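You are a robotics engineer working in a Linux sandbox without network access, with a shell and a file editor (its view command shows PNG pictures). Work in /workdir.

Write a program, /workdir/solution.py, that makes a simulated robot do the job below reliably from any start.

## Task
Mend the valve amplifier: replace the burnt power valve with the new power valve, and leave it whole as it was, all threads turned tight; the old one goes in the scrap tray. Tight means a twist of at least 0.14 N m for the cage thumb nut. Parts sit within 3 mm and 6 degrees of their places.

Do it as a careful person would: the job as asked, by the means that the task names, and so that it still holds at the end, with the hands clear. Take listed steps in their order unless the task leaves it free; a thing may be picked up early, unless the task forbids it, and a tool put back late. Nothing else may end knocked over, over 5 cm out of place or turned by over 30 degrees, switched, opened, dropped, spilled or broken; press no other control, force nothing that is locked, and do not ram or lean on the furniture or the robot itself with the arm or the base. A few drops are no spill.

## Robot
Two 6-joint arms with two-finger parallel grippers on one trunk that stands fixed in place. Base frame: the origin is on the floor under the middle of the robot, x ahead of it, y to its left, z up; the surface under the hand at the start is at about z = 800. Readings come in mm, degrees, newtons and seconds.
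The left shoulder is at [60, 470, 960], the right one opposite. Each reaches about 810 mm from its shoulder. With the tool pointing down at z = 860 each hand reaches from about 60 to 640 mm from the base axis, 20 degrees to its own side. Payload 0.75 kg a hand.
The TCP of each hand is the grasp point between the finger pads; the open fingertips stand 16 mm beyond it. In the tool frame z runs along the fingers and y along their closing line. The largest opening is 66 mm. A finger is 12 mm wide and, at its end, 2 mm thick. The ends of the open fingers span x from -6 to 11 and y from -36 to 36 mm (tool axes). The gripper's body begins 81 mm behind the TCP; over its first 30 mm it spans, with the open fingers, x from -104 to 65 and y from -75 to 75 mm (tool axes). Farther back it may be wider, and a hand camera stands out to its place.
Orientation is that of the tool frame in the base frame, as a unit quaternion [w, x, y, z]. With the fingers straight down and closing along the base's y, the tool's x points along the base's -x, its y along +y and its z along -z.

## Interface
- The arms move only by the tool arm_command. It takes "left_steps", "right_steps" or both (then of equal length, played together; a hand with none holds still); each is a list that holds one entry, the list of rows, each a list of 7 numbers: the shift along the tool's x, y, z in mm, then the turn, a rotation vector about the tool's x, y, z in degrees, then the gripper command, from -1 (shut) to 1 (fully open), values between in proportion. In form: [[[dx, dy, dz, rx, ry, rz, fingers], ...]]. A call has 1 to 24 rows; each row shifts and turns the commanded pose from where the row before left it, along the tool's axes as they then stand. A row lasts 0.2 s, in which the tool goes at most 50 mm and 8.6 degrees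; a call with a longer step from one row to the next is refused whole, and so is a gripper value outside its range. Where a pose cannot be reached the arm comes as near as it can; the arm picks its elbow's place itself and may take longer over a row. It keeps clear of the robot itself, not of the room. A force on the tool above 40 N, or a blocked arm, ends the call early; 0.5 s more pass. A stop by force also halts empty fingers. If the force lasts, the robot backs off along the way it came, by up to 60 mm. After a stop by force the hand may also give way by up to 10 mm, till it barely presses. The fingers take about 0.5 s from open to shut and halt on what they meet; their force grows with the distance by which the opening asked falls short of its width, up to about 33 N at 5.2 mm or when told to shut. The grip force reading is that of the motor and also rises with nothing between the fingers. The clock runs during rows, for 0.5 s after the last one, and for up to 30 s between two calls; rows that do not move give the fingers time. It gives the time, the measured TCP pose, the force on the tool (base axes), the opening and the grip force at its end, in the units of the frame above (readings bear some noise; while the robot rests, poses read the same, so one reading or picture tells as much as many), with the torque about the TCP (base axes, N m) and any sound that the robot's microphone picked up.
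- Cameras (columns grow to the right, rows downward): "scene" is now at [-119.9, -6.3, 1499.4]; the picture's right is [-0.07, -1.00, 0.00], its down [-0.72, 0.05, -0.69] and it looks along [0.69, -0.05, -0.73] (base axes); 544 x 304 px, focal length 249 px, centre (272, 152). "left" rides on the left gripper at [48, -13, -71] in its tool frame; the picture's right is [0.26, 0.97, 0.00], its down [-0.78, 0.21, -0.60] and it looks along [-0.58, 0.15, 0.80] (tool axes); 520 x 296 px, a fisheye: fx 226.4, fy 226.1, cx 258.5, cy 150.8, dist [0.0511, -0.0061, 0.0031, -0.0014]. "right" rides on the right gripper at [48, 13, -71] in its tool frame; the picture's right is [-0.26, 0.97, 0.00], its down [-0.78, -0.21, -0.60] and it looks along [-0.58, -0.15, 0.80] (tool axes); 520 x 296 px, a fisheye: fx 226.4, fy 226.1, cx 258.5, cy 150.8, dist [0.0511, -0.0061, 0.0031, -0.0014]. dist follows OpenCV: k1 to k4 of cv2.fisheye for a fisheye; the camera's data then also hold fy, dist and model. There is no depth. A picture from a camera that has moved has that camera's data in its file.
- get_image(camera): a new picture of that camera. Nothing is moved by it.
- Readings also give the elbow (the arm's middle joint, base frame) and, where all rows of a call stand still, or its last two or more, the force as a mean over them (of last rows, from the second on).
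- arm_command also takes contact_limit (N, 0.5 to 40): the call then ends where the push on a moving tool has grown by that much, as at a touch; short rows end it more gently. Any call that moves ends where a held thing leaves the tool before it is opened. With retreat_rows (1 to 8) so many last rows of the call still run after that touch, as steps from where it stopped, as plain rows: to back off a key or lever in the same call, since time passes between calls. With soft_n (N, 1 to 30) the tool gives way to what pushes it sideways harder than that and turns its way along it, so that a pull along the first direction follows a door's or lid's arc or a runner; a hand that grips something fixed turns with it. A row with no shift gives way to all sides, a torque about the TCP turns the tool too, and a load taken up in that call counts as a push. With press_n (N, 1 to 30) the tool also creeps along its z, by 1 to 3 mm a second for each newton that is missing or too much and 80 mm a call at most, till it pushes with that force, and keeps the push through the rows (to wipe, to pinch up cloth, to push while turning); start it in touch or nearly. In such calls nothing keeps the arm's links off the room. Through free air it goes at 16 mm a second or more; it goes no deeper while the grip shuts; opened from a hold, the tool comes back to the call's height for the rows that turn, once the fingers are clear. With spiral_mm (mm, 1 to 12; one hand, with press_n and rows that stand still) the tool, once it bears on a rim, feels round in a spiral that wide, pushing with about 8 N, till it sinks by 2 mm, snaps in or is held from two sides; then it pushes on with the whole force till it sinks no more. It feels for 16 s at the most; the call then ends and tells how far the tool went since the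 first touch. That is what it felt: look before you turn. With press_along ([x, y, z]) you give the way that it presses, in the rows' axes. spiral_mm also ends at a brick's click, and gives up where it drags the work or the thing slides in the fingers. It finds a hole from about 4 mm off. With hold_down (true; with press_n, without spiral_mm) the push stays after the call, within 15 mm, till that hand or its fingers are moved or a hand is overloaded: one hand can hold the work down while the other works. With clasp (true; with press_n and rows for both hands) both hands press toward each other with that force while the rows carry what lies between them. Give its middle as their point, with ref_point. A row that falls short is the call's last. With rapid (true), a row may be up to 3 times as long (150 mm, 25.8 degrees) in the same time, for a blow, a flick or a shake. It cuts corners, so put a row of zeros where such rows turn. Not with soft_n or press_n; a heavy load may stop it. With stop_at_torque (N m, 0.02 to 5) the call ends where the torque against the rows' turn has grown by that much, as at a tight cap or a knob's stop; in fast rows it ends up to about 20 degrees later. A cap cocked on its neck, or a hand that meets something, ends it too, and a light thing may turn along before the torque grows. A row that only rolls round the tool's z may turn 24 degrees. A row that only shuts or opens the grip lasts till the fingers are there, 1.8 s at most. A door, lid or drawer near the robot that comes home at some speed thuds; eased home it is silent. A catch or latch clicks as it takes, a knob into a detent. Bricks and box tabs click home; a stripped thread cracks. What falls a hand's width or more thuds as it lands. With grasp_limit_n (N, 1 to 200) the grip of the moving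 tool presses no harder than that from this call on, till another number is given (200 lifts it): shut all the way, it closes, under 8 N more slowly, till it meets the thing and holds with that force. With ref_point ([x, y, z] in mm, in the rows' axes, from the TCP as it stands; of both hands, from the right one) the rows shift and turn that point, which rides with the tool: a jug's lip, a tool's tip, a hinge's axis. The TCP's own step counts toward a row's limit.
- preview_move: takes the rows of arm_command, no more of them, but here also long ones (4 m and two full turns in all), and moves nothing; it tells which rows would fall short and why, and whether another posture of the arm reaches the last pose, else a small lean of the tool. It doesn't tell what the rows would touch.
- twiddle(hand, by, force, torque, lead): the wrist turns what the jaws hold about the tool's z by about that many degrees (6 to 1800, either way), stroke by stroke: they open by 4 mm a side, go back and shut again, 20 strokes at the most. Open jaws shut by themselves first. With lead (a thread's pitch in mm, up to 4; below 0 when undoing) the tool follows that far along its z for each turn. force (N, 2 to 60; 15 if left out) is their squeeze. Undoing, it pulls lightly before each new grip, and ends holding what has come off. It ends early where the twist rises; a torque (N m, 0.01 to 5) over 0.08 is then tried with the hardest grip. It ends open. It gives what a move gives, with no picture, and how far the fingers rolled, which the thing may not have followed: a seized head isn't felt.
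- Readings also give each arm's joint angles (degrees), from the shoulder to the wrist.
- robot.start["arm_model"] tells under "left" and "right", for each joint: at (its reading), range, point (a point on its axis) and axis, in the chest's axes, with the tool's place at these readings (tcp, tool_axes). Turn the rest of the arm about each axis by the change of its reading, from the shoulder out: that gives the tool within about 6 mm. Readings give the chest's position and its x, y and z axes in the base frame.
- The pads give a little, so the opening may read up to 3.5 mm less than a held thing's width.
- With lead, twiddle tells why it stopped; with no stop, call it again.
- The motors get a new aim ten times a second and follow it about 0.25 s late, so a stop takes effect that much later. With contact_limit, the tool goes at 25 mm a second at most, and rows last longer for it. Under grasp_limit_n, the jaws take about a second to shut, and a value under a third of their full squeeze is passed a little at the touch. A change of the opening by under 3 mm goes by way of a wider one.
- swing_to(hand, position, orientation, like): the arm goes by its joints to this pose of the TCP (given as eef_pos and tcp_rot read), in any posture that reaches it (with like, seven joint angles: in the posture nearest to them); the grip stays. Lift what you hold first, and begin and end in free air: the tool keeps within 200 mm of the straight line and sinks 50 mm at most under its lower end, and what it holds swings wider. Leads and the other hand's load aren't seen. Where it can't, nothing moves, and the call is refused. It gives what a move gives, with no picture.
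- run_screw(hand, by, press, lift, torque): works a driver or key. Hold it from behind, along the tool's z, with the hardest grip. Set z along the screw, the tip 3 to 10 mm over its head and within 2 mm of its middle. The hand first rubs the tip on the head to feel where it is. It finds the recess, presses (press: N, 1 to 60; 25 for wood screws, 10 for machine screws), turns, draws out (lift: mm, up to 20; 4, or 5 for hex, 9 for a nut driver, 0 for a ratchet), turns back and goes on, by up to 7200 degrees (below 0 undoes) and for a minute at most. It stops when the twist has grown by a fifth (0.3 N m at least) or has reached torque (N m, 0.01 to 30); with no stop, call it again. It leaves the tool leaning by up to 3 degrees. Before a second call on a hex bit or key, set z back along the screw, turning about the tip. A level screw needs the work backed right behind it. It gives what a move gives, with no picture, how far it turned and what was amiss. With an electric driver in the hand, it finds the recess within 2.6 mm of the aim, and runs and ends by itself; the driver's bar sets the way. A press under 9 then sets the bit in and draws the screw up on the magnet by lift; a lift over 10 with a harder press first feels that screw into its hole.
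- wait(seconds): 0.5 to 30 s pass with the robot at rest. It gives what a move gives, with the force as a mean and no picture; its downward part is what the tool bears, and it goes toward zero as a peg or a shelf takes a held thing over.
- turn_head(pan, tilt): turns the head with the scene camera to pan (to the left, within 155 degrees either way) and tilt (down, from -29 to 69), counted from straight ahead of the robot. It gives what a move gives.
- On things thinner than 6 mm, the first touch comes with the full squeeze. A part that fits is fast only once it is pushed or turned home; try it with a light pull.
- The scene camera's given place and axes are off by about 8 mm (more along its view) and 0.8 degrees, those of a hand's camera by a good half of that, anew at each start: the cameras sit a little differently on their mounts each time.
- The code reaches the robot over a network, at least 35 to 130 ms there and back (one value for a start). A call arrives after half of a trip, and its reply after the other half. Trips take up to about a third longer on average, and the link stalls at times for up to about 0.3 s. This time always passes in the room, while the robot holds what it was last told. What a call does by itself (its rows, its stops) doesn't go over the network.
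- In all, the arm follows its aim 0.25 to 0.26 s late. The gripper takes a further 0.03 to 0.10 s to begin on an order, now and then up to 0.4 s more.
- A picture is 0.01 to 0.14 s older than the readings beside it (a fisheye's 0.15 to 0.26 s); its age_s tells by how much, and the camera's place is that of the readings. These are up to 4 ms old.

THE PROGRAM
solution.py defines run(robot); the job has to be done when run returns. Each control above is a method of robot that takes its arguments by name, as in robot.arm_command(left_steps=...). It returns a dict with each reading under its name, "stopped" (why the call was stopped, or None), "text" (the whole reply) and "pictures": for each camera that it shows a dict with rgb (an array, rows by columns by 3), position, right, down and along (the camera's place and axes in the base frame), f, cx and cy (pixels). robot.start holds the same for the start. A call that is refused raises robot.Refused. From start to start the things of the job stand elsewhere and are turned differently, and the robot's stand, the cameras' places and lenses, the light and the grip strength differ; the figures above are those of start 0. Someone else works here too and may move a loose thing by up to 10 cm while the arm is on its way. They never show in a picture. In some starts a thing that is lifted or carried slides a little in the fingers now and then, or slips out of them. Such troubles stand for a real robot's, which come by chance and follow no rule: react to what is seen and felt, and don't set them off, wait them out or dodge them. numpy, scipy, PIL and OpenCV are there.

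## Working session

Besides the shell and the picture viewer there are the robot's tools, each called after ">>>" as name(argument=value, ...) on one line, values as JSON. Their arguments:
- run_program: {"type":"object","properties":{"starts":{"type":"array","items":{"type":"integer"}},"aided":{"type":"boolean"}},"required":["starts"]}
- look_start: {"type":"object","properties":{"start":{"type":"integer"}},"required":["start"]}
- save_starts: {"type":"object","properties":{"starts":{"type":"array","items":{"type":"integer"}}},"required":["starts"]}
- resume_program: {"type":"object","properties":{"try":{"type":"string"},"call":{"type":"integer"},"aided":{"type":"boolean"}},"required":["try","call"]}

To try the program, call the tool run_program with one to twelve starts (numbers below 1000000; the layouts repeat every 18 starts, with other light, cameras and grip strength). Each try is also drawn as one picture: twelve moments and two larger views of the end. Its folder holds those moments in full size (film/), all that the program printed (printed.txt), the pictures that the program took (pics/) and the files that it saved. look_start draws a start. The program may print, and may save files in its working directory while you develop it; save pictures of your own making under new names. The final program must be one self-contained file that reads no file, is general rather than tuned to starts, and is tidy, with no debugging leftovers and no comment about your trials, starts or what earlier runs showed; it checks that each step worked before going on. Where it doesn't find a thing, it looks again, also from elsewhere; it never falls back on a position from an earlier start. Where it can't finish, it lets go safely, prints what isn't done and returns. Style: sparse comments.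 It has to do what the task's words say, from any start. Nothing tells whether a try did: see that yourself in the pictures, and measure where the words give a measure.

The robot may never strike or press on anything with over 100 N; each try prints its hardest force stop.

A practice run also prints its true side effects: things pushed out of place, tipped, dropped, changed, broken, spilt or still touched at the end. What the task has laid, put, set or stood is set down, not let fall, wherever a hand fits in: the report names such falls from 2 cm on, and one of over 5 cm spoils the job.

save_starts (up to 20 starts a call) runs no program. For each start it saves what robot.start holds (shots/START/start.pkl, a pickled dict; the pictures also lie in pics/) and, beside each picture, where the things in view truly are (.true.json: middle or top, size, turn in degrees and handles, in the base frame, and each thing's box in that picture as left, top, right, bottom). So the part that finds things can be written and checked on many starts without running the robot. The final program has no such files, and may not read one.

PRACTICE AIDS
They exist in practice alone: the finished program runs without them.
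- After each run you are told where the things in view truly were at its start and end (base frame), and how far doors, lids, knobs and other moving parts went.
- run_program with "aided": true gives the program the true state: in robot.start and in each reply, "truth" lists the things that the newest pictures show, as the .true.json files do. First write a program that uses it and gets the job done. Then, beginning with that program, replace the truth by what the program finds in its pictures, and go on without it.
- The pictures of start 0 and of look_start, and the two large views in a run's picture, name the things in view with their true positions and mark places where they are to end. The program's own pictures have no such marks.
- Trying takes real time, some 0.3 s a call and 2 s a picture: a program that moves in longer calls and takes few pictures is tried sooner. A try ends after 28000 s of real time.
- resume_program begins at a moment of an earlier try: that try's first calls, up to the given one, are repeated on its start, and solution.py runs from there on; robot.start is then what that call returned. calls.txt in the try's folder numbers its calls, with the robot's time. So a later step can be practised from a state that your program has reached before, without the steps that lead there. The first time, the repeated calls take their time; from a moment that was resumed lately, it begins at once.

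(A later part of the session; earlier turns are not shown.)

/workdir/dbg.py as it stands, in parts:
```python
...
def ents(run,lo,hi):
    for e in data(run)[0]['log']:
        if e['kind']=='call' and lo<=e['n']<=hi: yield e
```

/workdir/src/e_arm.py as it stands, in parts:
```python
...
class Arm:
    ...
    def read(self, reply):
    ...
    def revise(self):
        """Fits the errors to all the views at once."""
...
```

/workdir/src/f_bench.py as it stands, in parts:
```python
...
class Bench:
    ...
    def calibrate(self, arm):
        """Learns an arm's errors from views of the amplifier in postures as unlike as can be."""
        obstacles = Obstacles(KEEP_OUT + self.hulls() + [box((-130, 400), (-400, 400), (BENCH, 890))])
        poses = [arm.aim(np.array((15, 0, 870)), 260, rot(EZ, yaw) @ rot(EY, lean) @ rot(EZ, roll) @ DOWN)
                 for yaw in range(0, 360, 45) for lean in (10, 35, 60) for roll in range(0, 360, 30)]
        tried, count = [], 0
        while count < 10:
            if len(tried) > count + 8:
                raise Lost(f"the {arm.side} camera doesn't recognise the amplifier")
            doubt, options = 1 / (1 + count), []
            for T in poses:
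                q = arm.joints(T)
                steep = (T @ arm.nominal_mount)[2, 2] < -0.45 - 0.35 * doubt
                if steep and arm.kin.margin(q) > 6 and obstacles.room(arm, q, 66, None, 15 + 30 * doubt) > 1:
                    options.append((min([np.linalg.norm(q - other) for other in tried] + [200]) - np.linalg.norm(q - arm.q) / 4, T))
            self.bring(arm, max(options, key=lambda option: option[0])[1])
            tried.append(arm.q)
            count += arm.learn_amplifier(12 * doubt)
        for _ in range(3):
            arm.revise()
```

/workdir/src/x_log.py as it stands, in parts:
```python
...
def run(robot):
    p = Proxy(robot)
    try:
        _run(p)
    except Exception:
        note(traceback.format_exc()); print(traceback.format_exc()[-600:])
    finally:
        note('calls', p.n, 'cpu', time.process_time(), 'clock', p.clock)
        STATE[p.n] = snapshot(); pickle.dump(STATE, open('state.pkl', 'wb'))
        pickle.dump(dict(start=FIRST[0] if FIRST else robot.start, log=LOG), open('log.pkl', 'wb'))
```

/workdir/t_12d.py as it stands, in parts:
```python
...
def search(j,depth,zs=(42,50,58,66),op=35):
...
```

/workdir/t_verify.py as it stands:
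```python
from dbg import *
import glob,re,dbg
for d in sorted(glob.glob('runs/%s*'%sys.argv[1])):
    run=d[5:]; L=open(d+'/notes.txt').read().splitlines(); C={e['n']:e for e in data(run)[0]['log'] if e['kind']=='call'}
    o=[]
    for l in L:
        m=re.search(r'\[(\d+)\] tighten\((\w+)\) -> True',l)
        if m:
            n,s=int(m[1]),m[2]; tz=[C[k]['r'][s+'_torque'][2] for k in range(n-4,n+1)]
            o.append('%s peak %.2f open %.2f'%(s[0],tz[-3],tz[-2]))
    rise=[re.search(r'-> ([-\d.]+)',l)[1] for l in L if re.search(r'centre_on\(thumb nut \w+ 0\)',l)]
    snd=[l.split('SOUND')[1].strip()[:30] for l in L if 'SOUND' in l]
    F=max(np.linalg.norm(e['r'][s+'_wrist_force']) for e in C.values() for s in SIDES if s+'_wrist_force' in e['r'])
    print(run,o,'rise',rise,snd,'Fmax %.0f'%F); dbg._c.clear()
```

>>> run_program(starts=[1502,1635,1692,1711,1730,1749,1768,1787,1806,1825,1844,1863])

```text
start 1502: the program ran to its end; ended at 1837 s after 814 calls; force stops 0; side effects: none; picture: runs/057_start1502/film.png
truly, at the start (base frame, mm): valve cage middle [355.0, 80.0, 900.0], turned -90.0 degrees; power valve middle [355.0, 107.0, 895.0], turned -90.0 degrees; power valve middle [492.0, -74.0, 819.0], turned 72.0 degrees; cage thumb nut middle [355.0, 168.0, 864.0], turned -90.0 degrees; cage thumb nut middle [355.0, -8.0, 864.0], turned -90.0 degrees; burnt power valve middle [355.0, 53.0, 895.0], turned -90.0 degrees; scrap tray top [320.0, -120.0, 813.0], turned -90.0 degrees; valve amplifier middle [375.0, 80.0, 854.0], turned -90.0 degrees; amplifier service board middle [360.0, 80.0, 812.0], turned -90.0 degrees; scrap tray middle [320.0, -120.0, 821.0], turned -90.0 degrees; cell tester middle [550.0, 230.0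, 814.0], turned -90.0 degrees; jack plug middle [518.0, 350.0, 807.0], turned -90.0 degrees; pickup bobbin middle [525.0, 90.0, 807.0], turned -87.0 degrees; jack plug middle [518.0, 390.0, 807.0], turned -90.0 degrees; pickup bobbin middle [575.0, 90.0, 807.0], turned -88.0 degrees; rechargeable cell middle [638.0, 200.0, 811.0], turned -90.0 degrees
truly, at the end (base frame, mm): valve cage middle [355.0, 81.0, 900.0], turned -91.0 degrees; power valve middle [356.0, 107.0, 895.0], turned -91.0 degrees; power valve middle [355.0, 53.0, 895.0], turned 145.0 degrees; cage thumb nut middle [357.0, 168.0, 864.0], turned -78.0 degrees; cage thumb nut middle [354.0, -8.0, 864.0], turned 37.0 degrees; burnt power valve middle [326.0, -117.0, 827.0], turned -179.0 degrees; scrap tray top [321.0, -120.0, 813.0], turned -90.0 degrees; amplifier leaflet middle [348.0, 609.0, 933.0], turned -88.0 degrees; scrap tray middle [321.0, -120.0, 821.0], turned -90.0 degrees; pick punch lever middle [553.0, -250.0, 880.0], turned to -0.0 degrees (shut 0.0, open 10.0); jack plug middle [518.0, 390.0, 807.0], turned -90.0 degrees; valve amplifier middle [375.0, 79.0, 854.0], turned -91.0 degrees; jack plug middle [518.0, 350.0, 807.0], turned -90.0 degrees
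truly, parts that move: pick punch lever turns from 0 (shut) to 10 (open) degrees: -0 at the start, -0 to -0 on the way, -0 at the end; cell tester test button slides from 0 (shut) to 3 (open) mm: -0 at the start, -0 to -0 on the way, -0 at the end

start 1635: the program ran to its end; ended at 1762 s after 750 calls; force stops 0; side effects: none; picture: runs/057_start1635/film.png
truly, at the start (base frame, mm): valve cage middle [405.0, 30.0, 900.0], turned -90.0 degrees; power valve middle [405.0, 57.0, 895.0], turned -90.0 degrees; power valve middle [318.0, 157.0, 823.0], turned -91.0 degrees; cage thumb nut middle [405.0, 118.0, 864.0], turned -90.0 degrees; cage thumb nut middle [405.0, -58.0, 864.0], turned -90.0 degrees; burnt power valve middle [405.0, 3.0, 895.0], turned -90.0 degrees; scrap tray top [370.0, -170.0, 813.0], turned -90.0 degrees; scrap tray middle [370.0, -170.0, 821.0], turned -90.0 degrees; valve amplifier middle [425.0, 30.0, 854.0], turned -90.0 degrees; amplifier service board middle [410.0, 30.0, 812.0], turned -90.0 degrees; guitar bridge middle [580.0, -75.0, 806.0], turned -90.0 degrees; plastic card middle [590.0, -190.0, 801.0], turned -89.0 degrees; cell tester middle [600.0, 180.0, 814.0], turned -90.0 degrees; pickup bobbin middle [575.0, 40.0, 807.0], turned -87.0 degrees; pick punch lever middle [603.0, -300.0, 880.0], turned to -0.0 degrees (shut 0.0, open 10.0); jack plug middle [568.0, 300.0, 807.0], turned -90.0 degrees
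truly, at the end (base frame, mm): valve cage middle [404.0, 29.0, 900.0], turned -89.0 degrees; power valve middle [403.0, 57.0, 895.0], turned -89.0 degrees; power valve middle [404.0, 3.0, 895.0], turned 102.0 degrees; cage thumb nut middle [401.0, 118.0, 864.0], turned -24.0 degrees; cage thumb nut middle [405.0, -58.0, 864.0], turned -59.0 degrees; burnt power valve middle [372.0, -167.0, 828.0], turned -180.0 degrees; scrap tray top [370.0, -170.0, 813.0], turned -90.0 degrees; amplifier leaflet middle [406.0, 541.0, 933.0], turned -88.0 degrees; scrap tray middle [370.0, -170.0, 821.0], turned -90.0 degrees
truly, parts that move: pick punch lever turns from 0 (shut) to 10 (open) degrees: -0 at the start, -0 to -0 on the way, -0 at the end; cell tester test button slides from 0 (shut) to 3 (open) mm: -0 at the start, -0 to -0 on the way, -0 at the end; top spares drawers spares drawer slides from 0 (shut) to 328 (open) mm: 0 at the start, 0 to 0 on the way, 0 at the end

start 1692: the simulator could not run this start; take another

start 1711: the program ran to its end; ended at 1724 s after 759 calls; force stops 0; side effects: none; picture: runs/057_start1711/film.png
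truly, at the start (base frame, mm): valve cage middle [405.0, 180.0, 900.0], turned -90.0 degrees; power valve middle [405.0, 207.0, 895.0], turned -90.0 degrees; power valve middle [326.0, 260.0, 824.0], turned -135.0 degrees; cage thumb nut middle [405.0, 268.0, 864.0], turned -90.0 degrees; cage thumb nut middle [405.0, 92.0, 864.0], turned -90.0 degrees; burnt power valve middle [405.0, 153.0, 895.0], turned -90.0 degrees; scrap tray top [370.0, -20.0, 813.0], turned -90.0 degrees; scrap tray middle [370.0, -20.0, 821.0], turned -90.0 degrees; valve amplifier middle [425.0, 180.0, 854.0], turned -90.0 degrees; amplifier service board middle [410.0, 180.0, 812.0], turned -90.0 degrees; cell tester middle [600.0, 330.0, 814.0], turned -90.0 degrees; jack plug middle [568.0, 450.0, 807.0], turned -90.0 degrees; cell tester test button middle [627.0, 302.0, 824.0], slid to -0.0 (shut 0.0, open 3.0); pickup bobbin middle [575.0, 190.0, 807.0], turned -87.0 degrees; jack plug middle [568.0, 490.0, 807.0], turned -90.0 degrees; pickup bobbin middle [625.0, 190.0, 807.0], turned -88.0 degrees
truly, at the end (base frame, mm): valve cage middle [402.0, 180.0, 900.0], turned -90.0 degrees; power valve middle [401.0, 207.0, 895.0], turned -90.0 degrees; power valve middle [402.0, 153.0, 895.0], turned 124.0 degrees; cage thumb nut middle [401.0, 268.0, 864.0], turned 91.0 degrees; cage thumb nut middle [402.0, 92.0, 864.0], turned -113.0 degrees; burnt power valve middle [372.0, -24.0, 827.0], turned 1.0 degrees; scrap tray top [370.0, -20.0, 813.0], turned -90.0 degrees; valve amplifier middle [421.0, 180.0, 854.0], turned -90.0 degrees; amplifier service board middle [410.0, 180.0, 812.0], turned -90.0 degrees; amplifier leaflet middle [414.0, 687.0, 933.0], turned -92.0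 degrees
truly, parts that move: cell tester test button slides from 0 (shut) to 3 (open) mm: -0 at the start, -0 to -0 on the way, -0 at the end; pick punch lever turns from 0 (shut) to 10 (open) degrees: -0 at the start, -0 to -0 on the way, -0 at the end

start 1730: the program ran to its end; ended at 1801 s after 786 calls; force stops 0; side effects: none; picture: runs/057_start1730/film.png
truly, at the start (base frame, mm): valve cage middle [355.0, 30.0, 900.0], turned -90.0 degrees; power valve middle [355.0, 57.0, 895.0], turned -90.0 degrees; power valve middle [411.0, -200.0, 823.0], turned 170.0 degrees; cage thumb nut middle [355.0, 118.0, 864.0], turned -90.0 degrees; cage thumb nut middle [355.0, -58.0, 864.0], turned -90.0 degrees; burnt power valve middle [355.0, 3.0, 895.0], turned -90.0 degrees; scrap tray top [320.0, -170.0, 813.0], turned -90.0 degrees; scrap tray middle [320.0, -170.0, 821.0], turned -90.0 degrees; valve amplifier middle [375.0, 30.0, 854.0], turned -90.0 degrees; amplifier service board middle [360.0, 30.0, 812.0], turned -90.0 degrees; pick punch lever middle [553.0, -300.0, 880.0], turned to -0.0 degrees (shut 0.0, open 10.0); plastic card middle [540.0, -190.0, 801.0], turned -89.0 degrees; guitar bridge middle [530.0, -75.0, 806.0], turned -90.0 degrees; pickup bobbin middle [525.0, 40.0, 807.0], turned -87.0 degrees; cell tester middle [550.0, 180.0, 814.0], turned -90.0 degrees; jack plug middle [518.0, 300.0, 807.0], turned -90.0 degrees
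truly, at the end (base frame, mm): valve cage middle [356.0, 31.0, 900.0], turned -90.0 degrees; power valve middle [355.0, 57.0, 895.0], turned -90.0 degrees; power valve middle [355.0, 3.0, 895.0], turned -11.0 degrees; cage thumb nut middle [355.0, 118.0, 864.0], turned -56.0 degrees; cage thumb nut middle [355.0, -58.0, 864.0], turned -36.0 degrees; burnt power valve middle [322.0, -167.0, 828.0], turned -179.0 degrees; scrap tray top [320.0, -170.0, 813.0], turned -90.0 degrees; amplifier leaflet middle [365.0, 559.0, 933.0], turned -91.0 degrees; scrap tray middle [320.0, -170.0, 821.0], turned -90.0 degrees; pick punch lever middle [553.0, -300.0, 880.0], turned to -0.0 degrees (shut 0.0, open 10.0)
truly, parts that move: pick punch lever turns from 0 (shut) to 10 (open) degrees: -0 at the start, -0 to -0 on the way, -0 at the end; cell tester test button slides from 0 (shut) to 3 (open) mm: -0 at the start, -0 to -0 on the way, -0 at the end

start 1749: the simulator could not run this start; take another

start 1768: the program ran to its end; ended at 1816 s after 814 calls; force stops 0; side effects: none; picture: runs/057_start1768/film.png
truly, at the start (base frame, mm): valve cage middle [355.0, 80.0, 900.0], turned -90.0 degrees; power valve middle [355.0, 107.0, 895.0], turned -90.0 degrees; power valve middle [330.0, 229.0, 824.0], turned 81.0 degrees; cage thumb nut middle [355.0, 168.0, 864.0], turned -90.0 degrees; cage thumb nut middle [355.0, -8.0, 864.0], turned -90.0 degrees; burnt power valve middle [355.0, 53.0, 895.0], turned -90.0 degrees; scrap tray top [381.0, -160.0, 813.0], turned 6.0 degrees; valve amplifier middle [375.0, 80.0, 854.0], turned -90.0 degrees; scrap tray middle [381.0, -160.0, 821.0], turned 6.0 degrees; amplifier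 service board middle [360.0, 80.0, 812.0], turned -90.0 degrees; guitar bridge middle [530.0, -25.0, 806.0], turned -90.0 degrees; pickup bobbin middle [525.0, 90.0, 807.0], turned -87.0 degrees; plastic card middle [540.0, -140.0, 801.0], turned -89.0 degrees; pick punch lever middle [553.0, -250.0, 880.0], turned to -0.0 degrees (shut 0.0, open 10.0); brass slide middle [600.0, -25.0, 825.0], turned -90.0 degrees; cell tester middle [550.0, 230.0, 814.0], turned -90.0 degrees
truly, at the end (base frame, mm): valve cage middle [353.0, 81.0, 900.0], turned -92.0 degrees; power valve middle [353.0, 107.0, 895.0], turned -91.0 degrees; power valve middle [352.0, 53.0, 895.0], turned 107.0 degrees; cage thumb nut middle [355.0, 168.0, 864.0], turned -75.0 degrees; cage thumb nut middle [350.0, -8.0, 864.0], turned -108.0 degrees; burnt power valve middle [382.0, -155.0, 827.0], turned 95.0 degrees; scrap tray top [381.0, -160.0, 813.0], turned 6.0 degrees; amplifier leaflet middle [356.0, 602.0, 933.0], turned -89.0 degrees; scrap tray middle [381.0, -160.0, 821.0], turned 6.0 degrees; pick punch lever middle [553.0, -250.0, 880.0], turned to -0.0 degrees (shut 0.0, open 10.0); valve amplifier middle [372.0, 79.0, 854.0], turned -91.0 degrees; jack plug middle [518.0, 390.0, 807.0], turned -90.0 degrees; jack plug middle [518.0, 350.0, 807.0], turned -90.0 degrees
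truly, parts that move: pick punch lever turns from 0 (shut) to 10 (open) degrees: -0 at the start, -0 to -0 on the way, -0 at the end; cell tester test button slides from 0 (shut) to 3 (open) mm: -0 at the start, -0 to -0 on the way, -0 at the end

start 1787: the program ran to its end; ended at 1758 s after 767 calls; force stops 0; side effects: none; picture: runs/057_start1787/film.png
truly, at the start (base frame, mm): valve cage middle [405.0, -20.0, 900.0], turned -90.0 degrees; power valve middle [405.0, 7.0, 895.0], turned -90.0 degrees; power valve middle [316.0, 11.0, 824.0], turned -171.0 degrees; cage thumb nut middle [405.0, 68.0, 864.0], turned -90.0 degrees; cage thumb nut middle [405.0, -108.0, 864.0], turned -90.0 degrees; burnt power valve middle [405.0, -47.0, 895.0], turned -90.0 degrees; scrap tray top [370.0, -220.0, 813.0], turned -90.0 degrees; scrap tray middle [370.0, -220.0, 821.0], turned -90.0 degrees; valve amplifier middle [425.0, -20.0, 854.0], turned -90.0 degrees; amplifier service board middle [410.0, -20.0, 812.0], turned -90.0 degrees; pick punch lever middle [603.0, -350.0, 880.0], turned to -0.0 degrees (shut 0.0, open 10.0); plastic card middle [590.0, -240.0, 801.0], turned -89.0 degrees; guitar bridge middle [580.0, -125.0, 806.0], turned -90.0 degrees; brass slide middle [650.0, -125.0, 825.0], turned -90.0 degrees; pickup bobbin middle [575.0, -10.0, 807.0], turned -87.0 degrees; plastic card middle [655.0, -240.0, 801.0], turned -91.0 degrees
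truly, at the end (base frame, mm): valve cage middle [404.0, -19.0, 900.0], turned -90.0 degrees; power valve middle [404.0, 7.0, 895.0], turned -91.0 degrees; power valve middle [404.0, -47.0, 895.0], turned 101.0 degrees; cage thumb nut middle [405.0, 68.0, 864.0], turned -72.0 degrees; cage thumb nut middle [403.0, -108.0, 864.0], turned -83.0 degrees; burnt power valve middle [367.0, -218.0, 827.0], turned -179.0 degrees; scrap tray top [371.0, -220.0, 813.0], turned -90.0 degrees; amplifier leaflet middle [408.0, 503.0, 933.0], turned -86.0 degrees; scrap tray middle [371.0, -220.0, 821.0], turned -90.0 degrees
truly, parts that move: pick punch lever turns from 0 (shut) to 10 (open) degrees: -0 at the start, -0 to -0 on the way, -0 at the end; cell tester test button slides from 0 (shut) to 3 (open) mm: -0 at the start, -0 to -0 on the way, -0 at the end; top spares drawers spares drawer slides from 0 (shut) to 328 (open) mm: 0 at the start, 0 to 0 on the way, 0 at the end

start 1806: the program ran to its end; ended at 1719 s after 742 calls; force stops 0; side effects: none; picture: runs/057_start1806/film.png
truly, at the start (base frame, mm): valve cage middle [355.0, 80.0, 900.0], turned -90.0 degrees; power valve middle [355.0, 107.0, 895.0], turned -90.0 degrees; power valve middle [490.0, -17.0, 839.0], turned 122.0 degrees; cage thumb nut middle [355.0, 168.0, 864.0], turned -90.0 degrees; cage thumb nut middle [355.0, -8.0, 864.0], turned -90.0 degrees; burnt power valve middle [355.0, 53.0, 895.0], turned -90.0 degrees; scrap tray top [320.0, -120.0, 813.0], turned -90.0 degrees; scrap tray middle [320.0, -120.0, 821.0], turned -90.0 degrees; valve amplifier middle [375.0, 80.0, 854.0], turned -90.0 degrees; pick punch lever middle [553.0, -250.0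, 880.0], turned to -0.0 degrees (shut 0.0, open 10.0); amplifier service board middle [360.0, 80.0, 812.0], turned -90.0 degrees; plastic card middle [540.0, -140.0, 801.0], turned -89.0 degrees; guitar bridge middle [530.0, -25.0, 806.0], turned -90.0 degrees; cell tester middle [550.0, 230.0, 814.0], turned -90.0 degrees; jack plug middle [518.0, 350.0, 807.0], turned -90.0 degrees; pickup bobbin middle [525.0, 90.0, 807.0], turned -87.0 degrees
truly, at the end (base frame, mm): valve cage middle [353.0, 80.0, 900.0], turned -90.0 degrees; power valve middle [353.0, 107.0, 895.0], turned -90.0 degrees; power valve middle [354.0, 53.0, 895.0], turned 145.0 degrees; cage thumb nut middle [353.0, 168.0, 864.0], turned -37.0 degrees; cage thumb nut middle [354.0, -8.0, 864.0], turned -32.0 degrees; burnt power valve middle [319.0, -119.0, 827.0], turned -179.0 degrees; scrap tray top [320.0, -120.0, 813.0], turned -90.0 degrees; amplifier leaflet middle [347.0, 577.0, 933.0], turned -89.0 degrees; scrap tray middle [320.0, -120.0, 821.0], turned -90.0 degrees; pick punch lever middle [553.0, -250.0, 880.0], turned to -0.0 degrees (shut 0.0, open 10.0); valve amplifier middle [373.0, 80.0, 854.0], turned -90.0 degrees; jack plug middle [518.0, 390.0, 807.0], turned -90.0 degrees; jack plug middle [518.0, 350.0, 807.0], turned -90.0 degrees
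truly, parts that move: pick punch lever turns from 0 (shut) to 10 (open) degrees: -0 at the start, -0 to -0 on the way, -0 at the end; cell tester test button slides from 0 (shut) to 3 (open) mm: -0 at the start, -0 to -0 on the way, -0 at the end

start 1825: the program ran to its end; ended at 1759 s after 778 calls; force stops 0; side effects: none; picture: runs/057_start1825/film.png
truly, at the start (base frame, mm): valve cage middle [355.0, 80.0, 900.0], turned -90.0 degrees; power valve middle [355.0, 107.0, 895.0], turned -90.0 degrees; power valve middle [486.0, -18.0, 839.0], turned 144.0 degrees; cage thumb nut middle [355.0, 168.0, 864.0], turned -90.0 degrees; cage thumb nut middle [355.0, -8.0, 864.0], turned -90.0 degrees; burnt power valve middle [355.0, 53.0, 895.0], turned -90.0 degrees; scrap tray top [327.0, -126.0, 813.0], turned -79.0 degrees; valve amplifier middle [375.0, 80.0, 854.0], turned -90.0 degrees; amplifier service board middle [360.0, 80.0, 812.0], turned -90.0 degrees; scrap tray middle [327.0, -126.0, 821.0], turned -79.0 degrees; pickup bobbin middle [525.0, 90.0, 807.0], turned -87.0 degrees; cell tester middle [550.0, 230.0, 814.0], turned -90.0 degrees; pickup bobbin middle [575.0, 90.0, 807.0], turned -88.0 degrees; guitar bridge middle [530.0, -25.0, 806.0], turned -90.0 degrees; jack plug middle [518.0, 350.0, 807.0], turned -90.0 degrees; plastic card middle [540.0, -140.0, 801.0], turned -89.0 degrees
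truly, at the end (base frame, mm): valve cage middle [353.0, 79.0, 900.0], turned -90.0 degrees; power valve middle [353.0, 106.0, 895.0], turned -90.0 degrees; power valve middle [354.0, 52.0, 895.0], turned 174.0 degrees; cage thumb nut middle [353.0, 167.0, 864.0], turned -100.0 degrees; cage thumb nut middle [354.0, -9.0, 864.0], turned -23.0 degrees; burnt power valve middle [330.0, -125.0, 828.0], turned -168.0 degrees; scrap tray top [327.0, -126.0, 813.0], turned -79.0 degrees; amplifier leaflet middle [365.0, 619.0, 933.0], turned -91.0 degrees; scrap tray middle [327.0, -126.0, 821.0], turned -79.0 degrees; pick punch lever middle [553.0, -250.0, 880.0], turned to -0.0 degrees (shut 0.0, open 10.0); valve amplifier middle [373.0, 79.0, 854.0], turned -90.0 degrees
truly, parts that move: pick punch lever turns from 0 (shut) to 10 (open) degrees: -0 at the start, -0 to -0 on the way, -0 at the end; cell tester test button slides from 0 (shut) to 3 (open) mm: -0 at the start, -0 to -0 on the way, -0 at the end

start 1844: the program ran to its end; ended at 1762 s after 767 calls; force stops 0; side effects: none; picture: runs/057_start1844/film.png
truly, at the start (base frame, mm): valve cage middle [355.0, 80.0, 900.0], turned -90.0 degrees; power valve middle [355.0, 107.0, 895.0], turned -90.0 degrees; power valve middle [492.0, -74.0, 819.0], turned 72.0 degrees; cage thumb nut middle [355.0, 168.0, 864.0], turned -90.0 degrees; cage thumb nut middle [355.0, -8.0, 864.0], turned -90.0 degrees; burnt power valve middle [355.0, 53.0, 895.0], turned -90.0 degrees; scrap tray top [320.0, -120.0, 813.0], turned -90.0 degrees; valve amplifier middle [375.0, 80.0, 854.0], turned -90.0 degrees; amplifier service board middle [360.0, 80.0, 812.0], turned -90.0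 degrees; scrap tray middle [320.0, -120.0, 821.0], turned -90.0 degrees; pickup bobbin middle [525.0, 90.0, 807.0], turned -87.0 degrees; cell tester middle [550.0, 230.0, 814.0], turned -90.0 degrees; pickup bobbin middle [575.0, 90.0, 807.0], turned -88.0 degrees; guitar bridge middle [530.0, -25.0, 806.0], turned -90.0 degrees; jack plug middle [518.0, 350.0, 807.0], turned -90.0 degrees; pick punch lever middle [553.0, -250.0, 880.0], turned to -0.0 degrees (shut 0.0, open 10.0)
truly, at the end (base frame, mm): valve cage middle [353.0, 80.0, 900.0], turned -91.0 degrees; power valve middle [353.0, 107.0, 895.0], turned -91.0 degrees; power valve middle [352.0, 53.0, 895.0], turned 138.0 degrees; cage thumb nut middle [354.0, 168.0, 864.0], turned 55.0 degrees; cage thumb nut middle [351.0, -8.0, 864.0], turned -145.0 degrees; burnt power valve middle [318.0, -117.0, 828.0], turned -179.0 degrees; scrap tray top [321.0, -120.0, 813.0], turned -90.0 degrees; amplifier leaflet middle [348.0, 609.0, 933.0], turned -88.0 degrees; scrap tray middle [321.0, -120.0, 821.0], turned -90.0 degrees; pick punch lever middle [553.0, -250.0, 880.0], turned to -0.0 degrees (shut 0.0, open 10.0); valve amplifier middle [373.0, 80.0, 854.0], turned -91.0 degrees; jack plug middle [518.0, 390.0, 807.0], turned -90.0 degrees; jack plug middle [518.0, 350.0, 807.0], turned -90.0 degrees
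truly, parts that move: pick punch lever turns from 0 (shut) to 10 (open) degrees: -0 at the start, -0 to -0 on the way, -0 at the end; cell tester test button slides from 0 (shut) to 3 (open) mm: -0 at the start, -0 to -0 on the way, -0 at the end

start 1863: the simulator could not run this start; take another
```

```bash
cd /workdir; export OMP_NUM_THREADS=1; ls -la runs/057_start1692 runs/057_start1749 runs/057_start1863 2>&1 | head -40; for s in 1692 1749 1863; do tail -3 runs/057_start$s/printed.txt runs/057_start$s/notes.txt runs/057_start$s/calls.txt 2>/dev/null | cut -c1-200; done; free -m; for d in runs/057*; do echo "$d: $(cat $d/printed.txt 2>/dev/null| tr '\n' '|' | cut -c1-400)"; done
```

```text
runs/057_start1692:
total 132
drwxr-xr-x   4 agent agent  4096 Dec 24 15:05 .
drwxr-xr-x 133 agent agent  4096 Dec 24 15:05 ..
drwxr-xr-x   2 agent agent 20480 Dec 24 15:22 .link
-rw-r--r--   1 agent agent 10105 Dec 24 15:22 notes.txt
drwxr-xr-x   2 agent agent  4096 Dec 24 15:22 pics
-rw-r--r--   1 agent agent     0 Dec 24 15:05 printed.txt
-rw-r--r--   1 agent agent 86755 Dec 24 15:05 solution.py

runs/057_start1749:
total 132
drwxr-xr-x   4 agent agent  4096 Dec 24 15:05 .
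drwxr-xr-x 133 agent agent  4096 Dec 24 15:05 ..
drwxr-xr-x   2 agent agent 20480 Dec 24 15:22 .link
-rw-r--r--   1 agent agent 12027 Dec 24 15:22 notes.txt
drwxr-xr-x   2 agent agent  4096 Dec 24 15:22 pics
-rw-r--r--   1 agent agent     0 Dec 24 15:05 printed.txt
-rw-r--r--   1 agent agent 86755 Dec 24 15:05 solution.py

runs/057_start1863:
total 132
drwxr-xr-x   4 agent agent  4096 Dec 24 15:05 .
drwxr-xr-x 133 agent agent  4096 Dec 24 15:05 ..
drwxr-xr-x   2 agent agent 20480 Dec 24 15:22 .link
-rw-r--r--   1 agent agent 11003 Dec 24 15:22 notes.txt
drwxr-xr-x   2 agent agent  4096 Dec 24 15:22 pics
-rw-r--r--   1 agent agent     0 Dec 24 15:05 printed.txt
-rw-r--r--   1 agent agent 86755 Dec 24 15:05 solution.py
               total        used        free      shared  buff/cache   available
Mem:            3984         393        2947          13         887        3591
Swap:              0           0           0
runs/057_start1502: 
runs/057_start1635: 
runs/057_start1692: 
runs/057_start1711: 
runs/057_start1730: 
runs/057_start1749: 
runs/057_start1768: 
runs/057_start1787: 
runs/057_start1806: 
runs/057_start1825: 
runs/057_start1844: 
runs/057_start1863: 
```

```bash
cd /workdir; export OMP_NUM_THREADS=1; for s in 1692 1749 1863; do tail -n 4 runs/057_start$s/notes.txt | sed 's/  */ /g' | cut -c1-200; ls -l --time-style=full-iso runs/057_start$s/notes.txt; ls -lt --time-style=full-iso runs/057_start$s/.link | head -4; done; ls -l --time-style=full-iso runs/057*/log.pkl; dmesg 2>/dev/null | tail -5; ps aux --sort=-rss | head -5
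```

```text
 [349] look left 73 0.79 tool [ -67.02 -158.22 908.71] amp T[-0.33 0.01 0. ]/[0. 0. 0.1]
 [349] check(scrap tray ) -> None T=T[ -2.57 -223.04 808.28]/[ -0. -0. 120.6] fit 59 0.68 slid 0.8 [1.88 0.09] m 0.88
 [349] tray_is_filled() -> False
 [349] plan(burnt valve scrap tray) -> (right T[-4.51 0. 55.15]/[ 0. 110. 0.] T[ -0.3 -26.99 855.5 ]/[ 0. -0. 15.1] 1.00) T=T[ -0.3 -26.99 855.5 ]/[0. 0. 0.1]
-rw-r--r-- 1 agent agent 10105 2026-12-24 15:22:03.239790316 +0000 runs/057_start1692/notes.txt
total 2856
-rw-r--r-- 1 agent agent   65 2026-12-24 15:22:37.654596511 +0000 call356
-rw-r--r-- 1 agent agent   57 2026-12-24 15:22:34.505699164 +0000 call355
-rw-r--r-- 1 agent agent  328 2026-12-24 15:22:33.431788960 +0000 call354
 [395] look right 22 0.76 tool [-123.09 -212.33 909.48] amp T[-2.44 0.19 0. ]/[0. 0. 0.1]
 [395] check(scrap tray ) -> None T=T[ -34.41 -201.25 808.34]/[ 0. 0. 90.1] fit 56 0.66 slid 0.69 [2.07 0.21] m 0.47
 [395] tray_is_filled() -> True
== [395] t=899 step 8 fit the new valve
-rw-r--r-- 1 agent agent 12027 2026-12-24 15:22:15.935789745 +0000 runs/057_start1749/notes.txt
total 3168
-rw-r--r-- 1 agent agent   65 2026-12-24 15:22:14.442915109 +0000 call395
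-rw-r--r-- 1 agent agent   57 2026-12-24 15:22:13.765197339 +0000 call394
-rw-r--r-- 1 agent agent  141 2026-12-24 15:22:12.844087699 +0000 call393
 [342] SOUND pop
 [345] look left 31 0.62 tool [ -4.69 -27.48 935.25] amp T[ 0.29 -0.56 0. ]/[0. 0. 0.1]
 [345] check_held(burnt valve) -> held=T[-5.01 0.03 55.69]/[ 0.1 110.1 -0.2] F [-0.9 -0.3 -0.5] o 25.7 fit 82 0.62 slid 0.7 [0.42 0.92]
 [349] look left 20 1.0 tool [ -32.76 -183.13 842.51] amp T[ 0.29 -0.56 0. ]/[0. 0. 0.1]
-rw-r--r-- 1 agent agent 11003 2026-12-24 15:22:34.159788927 +0000 runs/057_start1863/notes.txt
total 2800
-rw-r--r-- 1 agent agent   64 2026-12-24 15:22:29.074092864 +0000 call349
-rw-r--r-- 1 agent agent   57 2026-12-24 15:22:27.886809786 +0000 call348
-rw-r--r-- 1 agent agent  199 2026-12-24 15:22:26.664493806 +0000 call347
-rw-r--r-- 1 agent agent 52791848 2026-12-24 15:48:52.915718027 +0000 runs/057_start1502/log.pkl
-rw-r--r-- 1 agent agent 54036175 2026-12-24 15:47:14.755722435 +0000 runs/057_start1635/log.pkl
-rw-r--r-- 1 agent agent 53130584 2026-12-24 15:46:59.795723107 +0000 runs/057_start1711/log.pkl
-rw-r--r-- 1 agent agent 52730154 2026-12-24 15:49:04.351717513 +0000 runs/057_start1730/log.pkl
-rw-r--r-- 1 agent agent 52793510 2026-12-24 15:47:51.671720777 +0000 runs/057_start1768/log.pkl
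-rw-r--r-- 1 agent agent 53150803 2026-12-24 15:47:17.723722302 +0000 runs/057_start1787/log.pkl
-rw-r--r-- 1 agent agent 53096931 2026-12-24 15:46:54.627723339 +0000 runs/057_start1806/log.pkl
-rw-r--r-- 1 agent agent 54097443 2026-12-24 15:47:51.347720792 +0000 runs/057_start1825/log.pkl
-rw-r--r-- 1 agent agent 52223919 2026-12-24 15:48:22.579719389 +0000 runs/057_start1844/log.pkl
USER       PID %CPU %MEM    VSZ   RSS TTY      STAT START   TIME COMMAND
root         1  0.4  0.3  67704 14840 ?        S<Ll Dec23   5:27 /process_api --firecracker-init --addr 0.0.0.0:2024 --max-ws-buffer-size 32768 --block-local-connections --log-vsock-port 5002 --control-vsock-port 5001 --listen-vsock-port 2024 --tcp-readiness-only --auth-required
agent     2883  0.0  0.1   7112  4224 ?        R    15:51   0:00 ps aux --sort=-rss
agent      445  0.0  0.0   6248  3684 ?        Ss   Dec23   0:01 bash /dev/fd/3
```

```bash
cd /workdir; export OMP_NUM_THREADS=1; sed -i "s/for d in sorted(glob.glob('runs\/%s\*'%sys.argv\[1\])):/for d in sorted(x[:-8] for x in glob.glob('runs\/%s*\/log.pkl'%sys.argv[1])):/" t_verify.py; python t_verify.py 057; grep -h '^calls' runs/057*/notes.txt runs/055*/notes.txt
```

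```text
057_start1502 ['r peak 0.32 open 0.00', 'l peak 0.32 open 0.05'] rise ['0.29', '0.08', '0.25'] ['pop', 'snap'] Fmax 14
057_start1635 ['r peak 0.29 open 0.01', 'l peak 0.29 open 0.00'] rise ['0.54', '0.38'] ['pop', 'snap'] Fmax 16
057_start1711 ['l peak 0.29 open 0.01', 'l peak 0.31 open 0.06'] rise ['0.47', '0.24'] ['pop', 'snap'] Fmax 16
057_start1730 ['r peak 0.29 open -0.03', 'l peak 0.29 open -0.03'] rise ['0.24', '0.42', '0.75'] ['pop', 'snap'] Fmax 16
057_start1768 ['r peak 0.41 open 0.01', 'l peak 0.38 open 0.02'] rise ['0.32', '0.84'] ['pop', 'snap'] Fmax 13
057_start1787 ['r peak 0.27 open 0.02', 'l peak 0.30 open 0.00'] rise ['0.80', '0.22'] ['pop', 'snap'] Fmax 14
057_start1806 ['r peak 0.32 open 0.02', 'l peak 0.29 open 0.01'] rise ['0.54', '0.60'] ['pop', 'snap'] Fmax 15
057_start1825 ['r peak 0.28 open -0.03', 'l peak 0.31 open 0.04'] rise ['0.74', '0.63'] ['pop', 'snap'] Fmax 16
057_start1844 ['r peak 0.22 open -0.03', 'l peak 0.29 open 0.00'] rise ['0.56', '0.21'] ['pop', 'snap'] Fmax 16
calls 814 cpu 158.066326012 clock 1837.0
calls 750 cpu 153.651031919 clock 1761.5
calls 759 cpu 159.22409511 clock 1723.7
calls 786 cpu 156.864467685 clock 1801.1
calls 814 cpu 148.90420141 clock 1815.5
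calls 767 cpu 153.84739813 clock 1758.2
calls 742 cpu 158.58338449 clock 1719.0
calls 778 cpu 153.859709176 clock 1758.8
calls 767 cpu 154.774252965 clock 1762.1
calls 814 cpu 160.380693871 clock 1862.6
calls 673 cpu 82.968449753 clock 1539.7
calls 633 cpu 102.11537643 clock 1476.0
calls 731 cpu 81.096534605 clock 1632.0
calls 618 cpu 78.589330009 clock 1424.5
calls 669 cpu 102.892584301 clock 1534.9
calls 638 cpu 85.338917577 clock 1500.3
calls 651 cpu 108.926705505 clock 1511.1
calls 642 cpu 84.766779679 clock 1476.9
calls 675 cpu 83.376624707 clock 1542.6
calls 742 cpu 80.550480742 clock 1604.0
calls 700 cpu 84.193605249 clock 1572.1
```

```bash
cd /workdir; export OMP_NUM_THREADS=1; grep -h '^calls' runs/056*/notes.txt | tr '\n' ';'; echo
python - <<'E'
def sub(f,a,b):
    s=open(f).read(); assert s.count(a)==1,(f,a,s.count(a)); open(f,'w').write(s.replace(a,b))
sub('src/f_bench.py','''            arm.revise()
''','''            arm.revise()
        arm.lessons.clear()
''')
sub('src/x_log.py',"'clock', p.clock)","'clock', p.clock, 'MB', __import__('resource').getrusage(0).ru_maxrss // 1024)")
E
grep -h 'lower(thumb nut 6' runs/057*/notes.txt | sed 's/  */ /g' | awk '{print $6}' | sort -n | tr '\n' ' '; echo; grep -h 'lower(cage 13' runs/057*/notes.txt | sed 's/  */ /g' | awk '{print $5}' | sort -n | tr '\n' ' '; echo; grep -c 'goes_in.*False' runs/057*/notes.txt | tr '\n' ' '; grep -h '!!' runs/057*/notes.txt
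grep -v ' look ' runs/057_start1844/notes.txt | sed 's/  */ /g' | cut -c1-160 | sed -n '/step 10/,$p' | grep -n 'centre_on\|tighten'
cat > t_a.py <<'E'
from dbg import *
import re
run='057_start1844'
for l in open(f'runs/{run}/notes.txt'):
    m=re.search(r'\[(\d+)\] tighten\((\w+)\)',l)
    if m:
        n=int(m[1]); print(l.strip(),[e['r'][m[2]+'_torque'][2] for e in ents(run,n-30,n) if e['name']!='get_image'])
E
python t_a.py
```

```text
calls 704 cpu 62.245099622 clock 1543.1;calls 644 cpu 57.113972575 clock 1468.0;calls 2566 cpu 264.106205437 clock 4110.9;calls 625 cpu 64.204200973 clock 1437.7;calls 756 cpu 71.006722621 clock 1668.1;calls 694 cpu 71.216769197 clock 1548.8;calls 723 cpu 105.830736663 clock 1700.1;calls 674 cpu 77.378239839 clock 1529.7;calls 746 cpu 86.095573771 clock 1627.6;calls 641 cpu 151.416126775 clock 1519.3;calls 631 cpu 63.253099856 clock 1432.7;calls 717 cpu 126.430688057 clock 1604.4;
-0.14 -0.12 0.03 0.05 0.05 0.31 0.41 0.45 0.48 0.53 0.62 0.62 0.63 0.64 0.81 0.97 1.07 1.41 2.53 
-0.20 -0.17 -0.00 0.04 0.14 0.37 0.49 0.56 0.59 
runs/057_start1502/notes.txt:0 runs/057_start1635/notes.txt:0 runs/057_start1692/notes.txt:0 runs/057_start1711/notes.txt:1 runs/057_start1730/notes.txt:0 runs/057_start1749/notes.txt:0 runs/057_start1768/notes.txt:0 runs/057_start1787/notes.txt:0 runs/057_start1806/notes.txt:0 runs/057_start1825/notes.txt:0 runs/057_start1844/notes.txt:0 runs/057_start1863/notes.txt:0 13: [534] centre_on(thumb nut right 4.40) -> 5.46 T=T[ -1.53 -87.66 862.16]/[ 0. 0. 89.6]
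14: [543] centre_on(thumb nut right 4.56) -> 4.15 T=T[ -1.67 -87.74 860.85]/[ 0. -0. 89.6]
15: [554] centre_on(thumb nut right 3.25) -> 3.34 T=T[ -2.09 -87.7 860.04]/[-0. -0. 89.6]
16: [566] centre_on(thumb nut right 2.44) -> 2.29 T=T[ -2.44 -87.93 858.99]/[-0. -0. 89.5]
17: [575] centre_on(thumb nut right 1.39) -> 1.47 T=T[ -3.15 -87.83 858.17]/[-0. -0. 89.3]
18: [585] tighten(right) -> False
19: [595] centre_on(thumb nut right 0.57) -> 0.26 T=T[ -3.8 -88.12 856.96]/[ 0. -0. 89.2]
20: [632] tighten(right) -> True
21: [637] centre_on(thumb nut right 0) -> 0.56 T=T[ -4.13 -88.16 857.26]/[ 0. -0. 89.1]
34: [678] centre_on(thumb nut left 4.40) -> 5.08 T=T[ -0.25 87.73 861.78]/[ -0. 0. -91.]
35: [687] centre_on(thumb nut left 4.18) -> 4.14 T=T[ -0.29 87.7 860.84]/[ -0. -0. -91.]
36: [696] centre_on(thumb nut left 3.24) -> 3.36 T=T[ -0.31 87.75 860.06]/[ -0. -0. -91.]
37: [708] centre_on(thumb nut left 2.46) -> 2.35 T=T[ -0.32 87.93 859.05]/[ -0. -0. -91.]
38: [718] centre_on(thumb nut left 1.45) -> 1.46 T=T[ -0.46 87.94 858.16]/[ -0. 0. -90.9]
39: [728] tighten(left) -> False
40: [737] centre_on(thumb nut left 0.56) -> 0.35 T=T[ -0.5 87.98 857.05]/[ -0. -0. -90.9]
41: [747] tighten(left) -> False
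42: [753] centre_on(thumb nut left 0.05) -> 0.42 T=T[ -0.62 87.97 857.12]/[ -0. -0. -90.9]
43: [760] tighten(left) -> True
44: [763] centre_on(thumb nut left 0) -> 0.21 T=T[ -0.69 88. 856.91]/[ -0. -0. -90.9]
[585] tighten(right) -> False [0.0, 0.0, 0.06, 0.02, -0.02, -0.03, -0.03, -0.04, -0.02, 0.02, -0.01, 0.02, 0.02, 0.0, 0.01, 0.01, -0.02, -0.01, 0.02, 0.0, 0.0, 0.04, 0.03, 0.02, 0.01, 0.04, 0.04, 0.0, -0.03]
[632] tighten(right) -> True [0.11, 0.15, 0.04, 0.0, 0.07, 0.14, 0.2, 0.2, 0.24, 0.23, 0.26, 0.03, 0.01, 0.01, 0.21, 0.16, 0.14, 0.1, 0.15, 0.24, 0.03, 0.05, 0.02, 0.24, 0.19, 0.16, 0.07, 0.16, 0.22, -0.03, -0.01]
[728] tighten(left) -> False [0.01, -0.03, -0.02, 0.01, -0.02, 0.01, 0.0, -0.01, 0.01, -0.02, 0.06, 0.0, 0.01, 0.0, -0.03, -0.02, -0.01, -0.05, -0.04, -0.02, 0.0, 0.03, 0.02, 0.03, 0.05, 0.03, 0.03, 0.01, 0.01]
[747] tighten(left) -> False [-0.05, -0.04, -0.02, 0.0, 0.03, 0.02, 0.03, 0.05, 0.03, 0.03, 0.01, 0.01, 0.05, -0.03, 0.01, -0.01, -0.02, -0.01, -0.02, 0.02, 0.02, -0.04, 0.02, 0.02, 0.01, 0.02, 0.05, 0.03, -0.02, -0.02]
[760] tighten(left) -> True [-0.03, 0.01, -0.01, -0.02, -0.01, -0.02, 0.02, 0.02, -0.04, 0.02, 0.02, 0.01, 0.02, 0.05, 0.03, -0.02, -0.02, 0.0, 0.02, -0.01, 0.01, 0.0, 0.0, -0.02, 0.24, 0.25, 0.29, 0.0, -0.01]
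```

```bash
cd /workdir; ls -a runs/057_start1844 | head -20; tail -n 12 runs/057_start1844/calls.txt | cut -c1-250; ls runs/057_start1692/.link | sed 's/[0-9]*//g' | sort | uniq -c; du -sh runs; rm -rf cal
```

```text
.
..
calls.txt
film
film.png
log.pkl
notes.txt
pics
printed.txt
solution.py
state.pkl
756 1737.4 s arm_command
757 1738.9 s arm_command
758 1740.2 s arm_command
759 1741.6 s arm_command
760 1742.8 s arm_command
761 1744.2 s wait
762 1744.6 s get_image
763 1750.5 s arm_command
764 1753.2 s arm_command
765 1754.5 s wait
766 1756.8 s arm_command
767 1762.1 s arm_command
    357 answer
    356 call
      1 pid
      1 up
8.5G	runs
```

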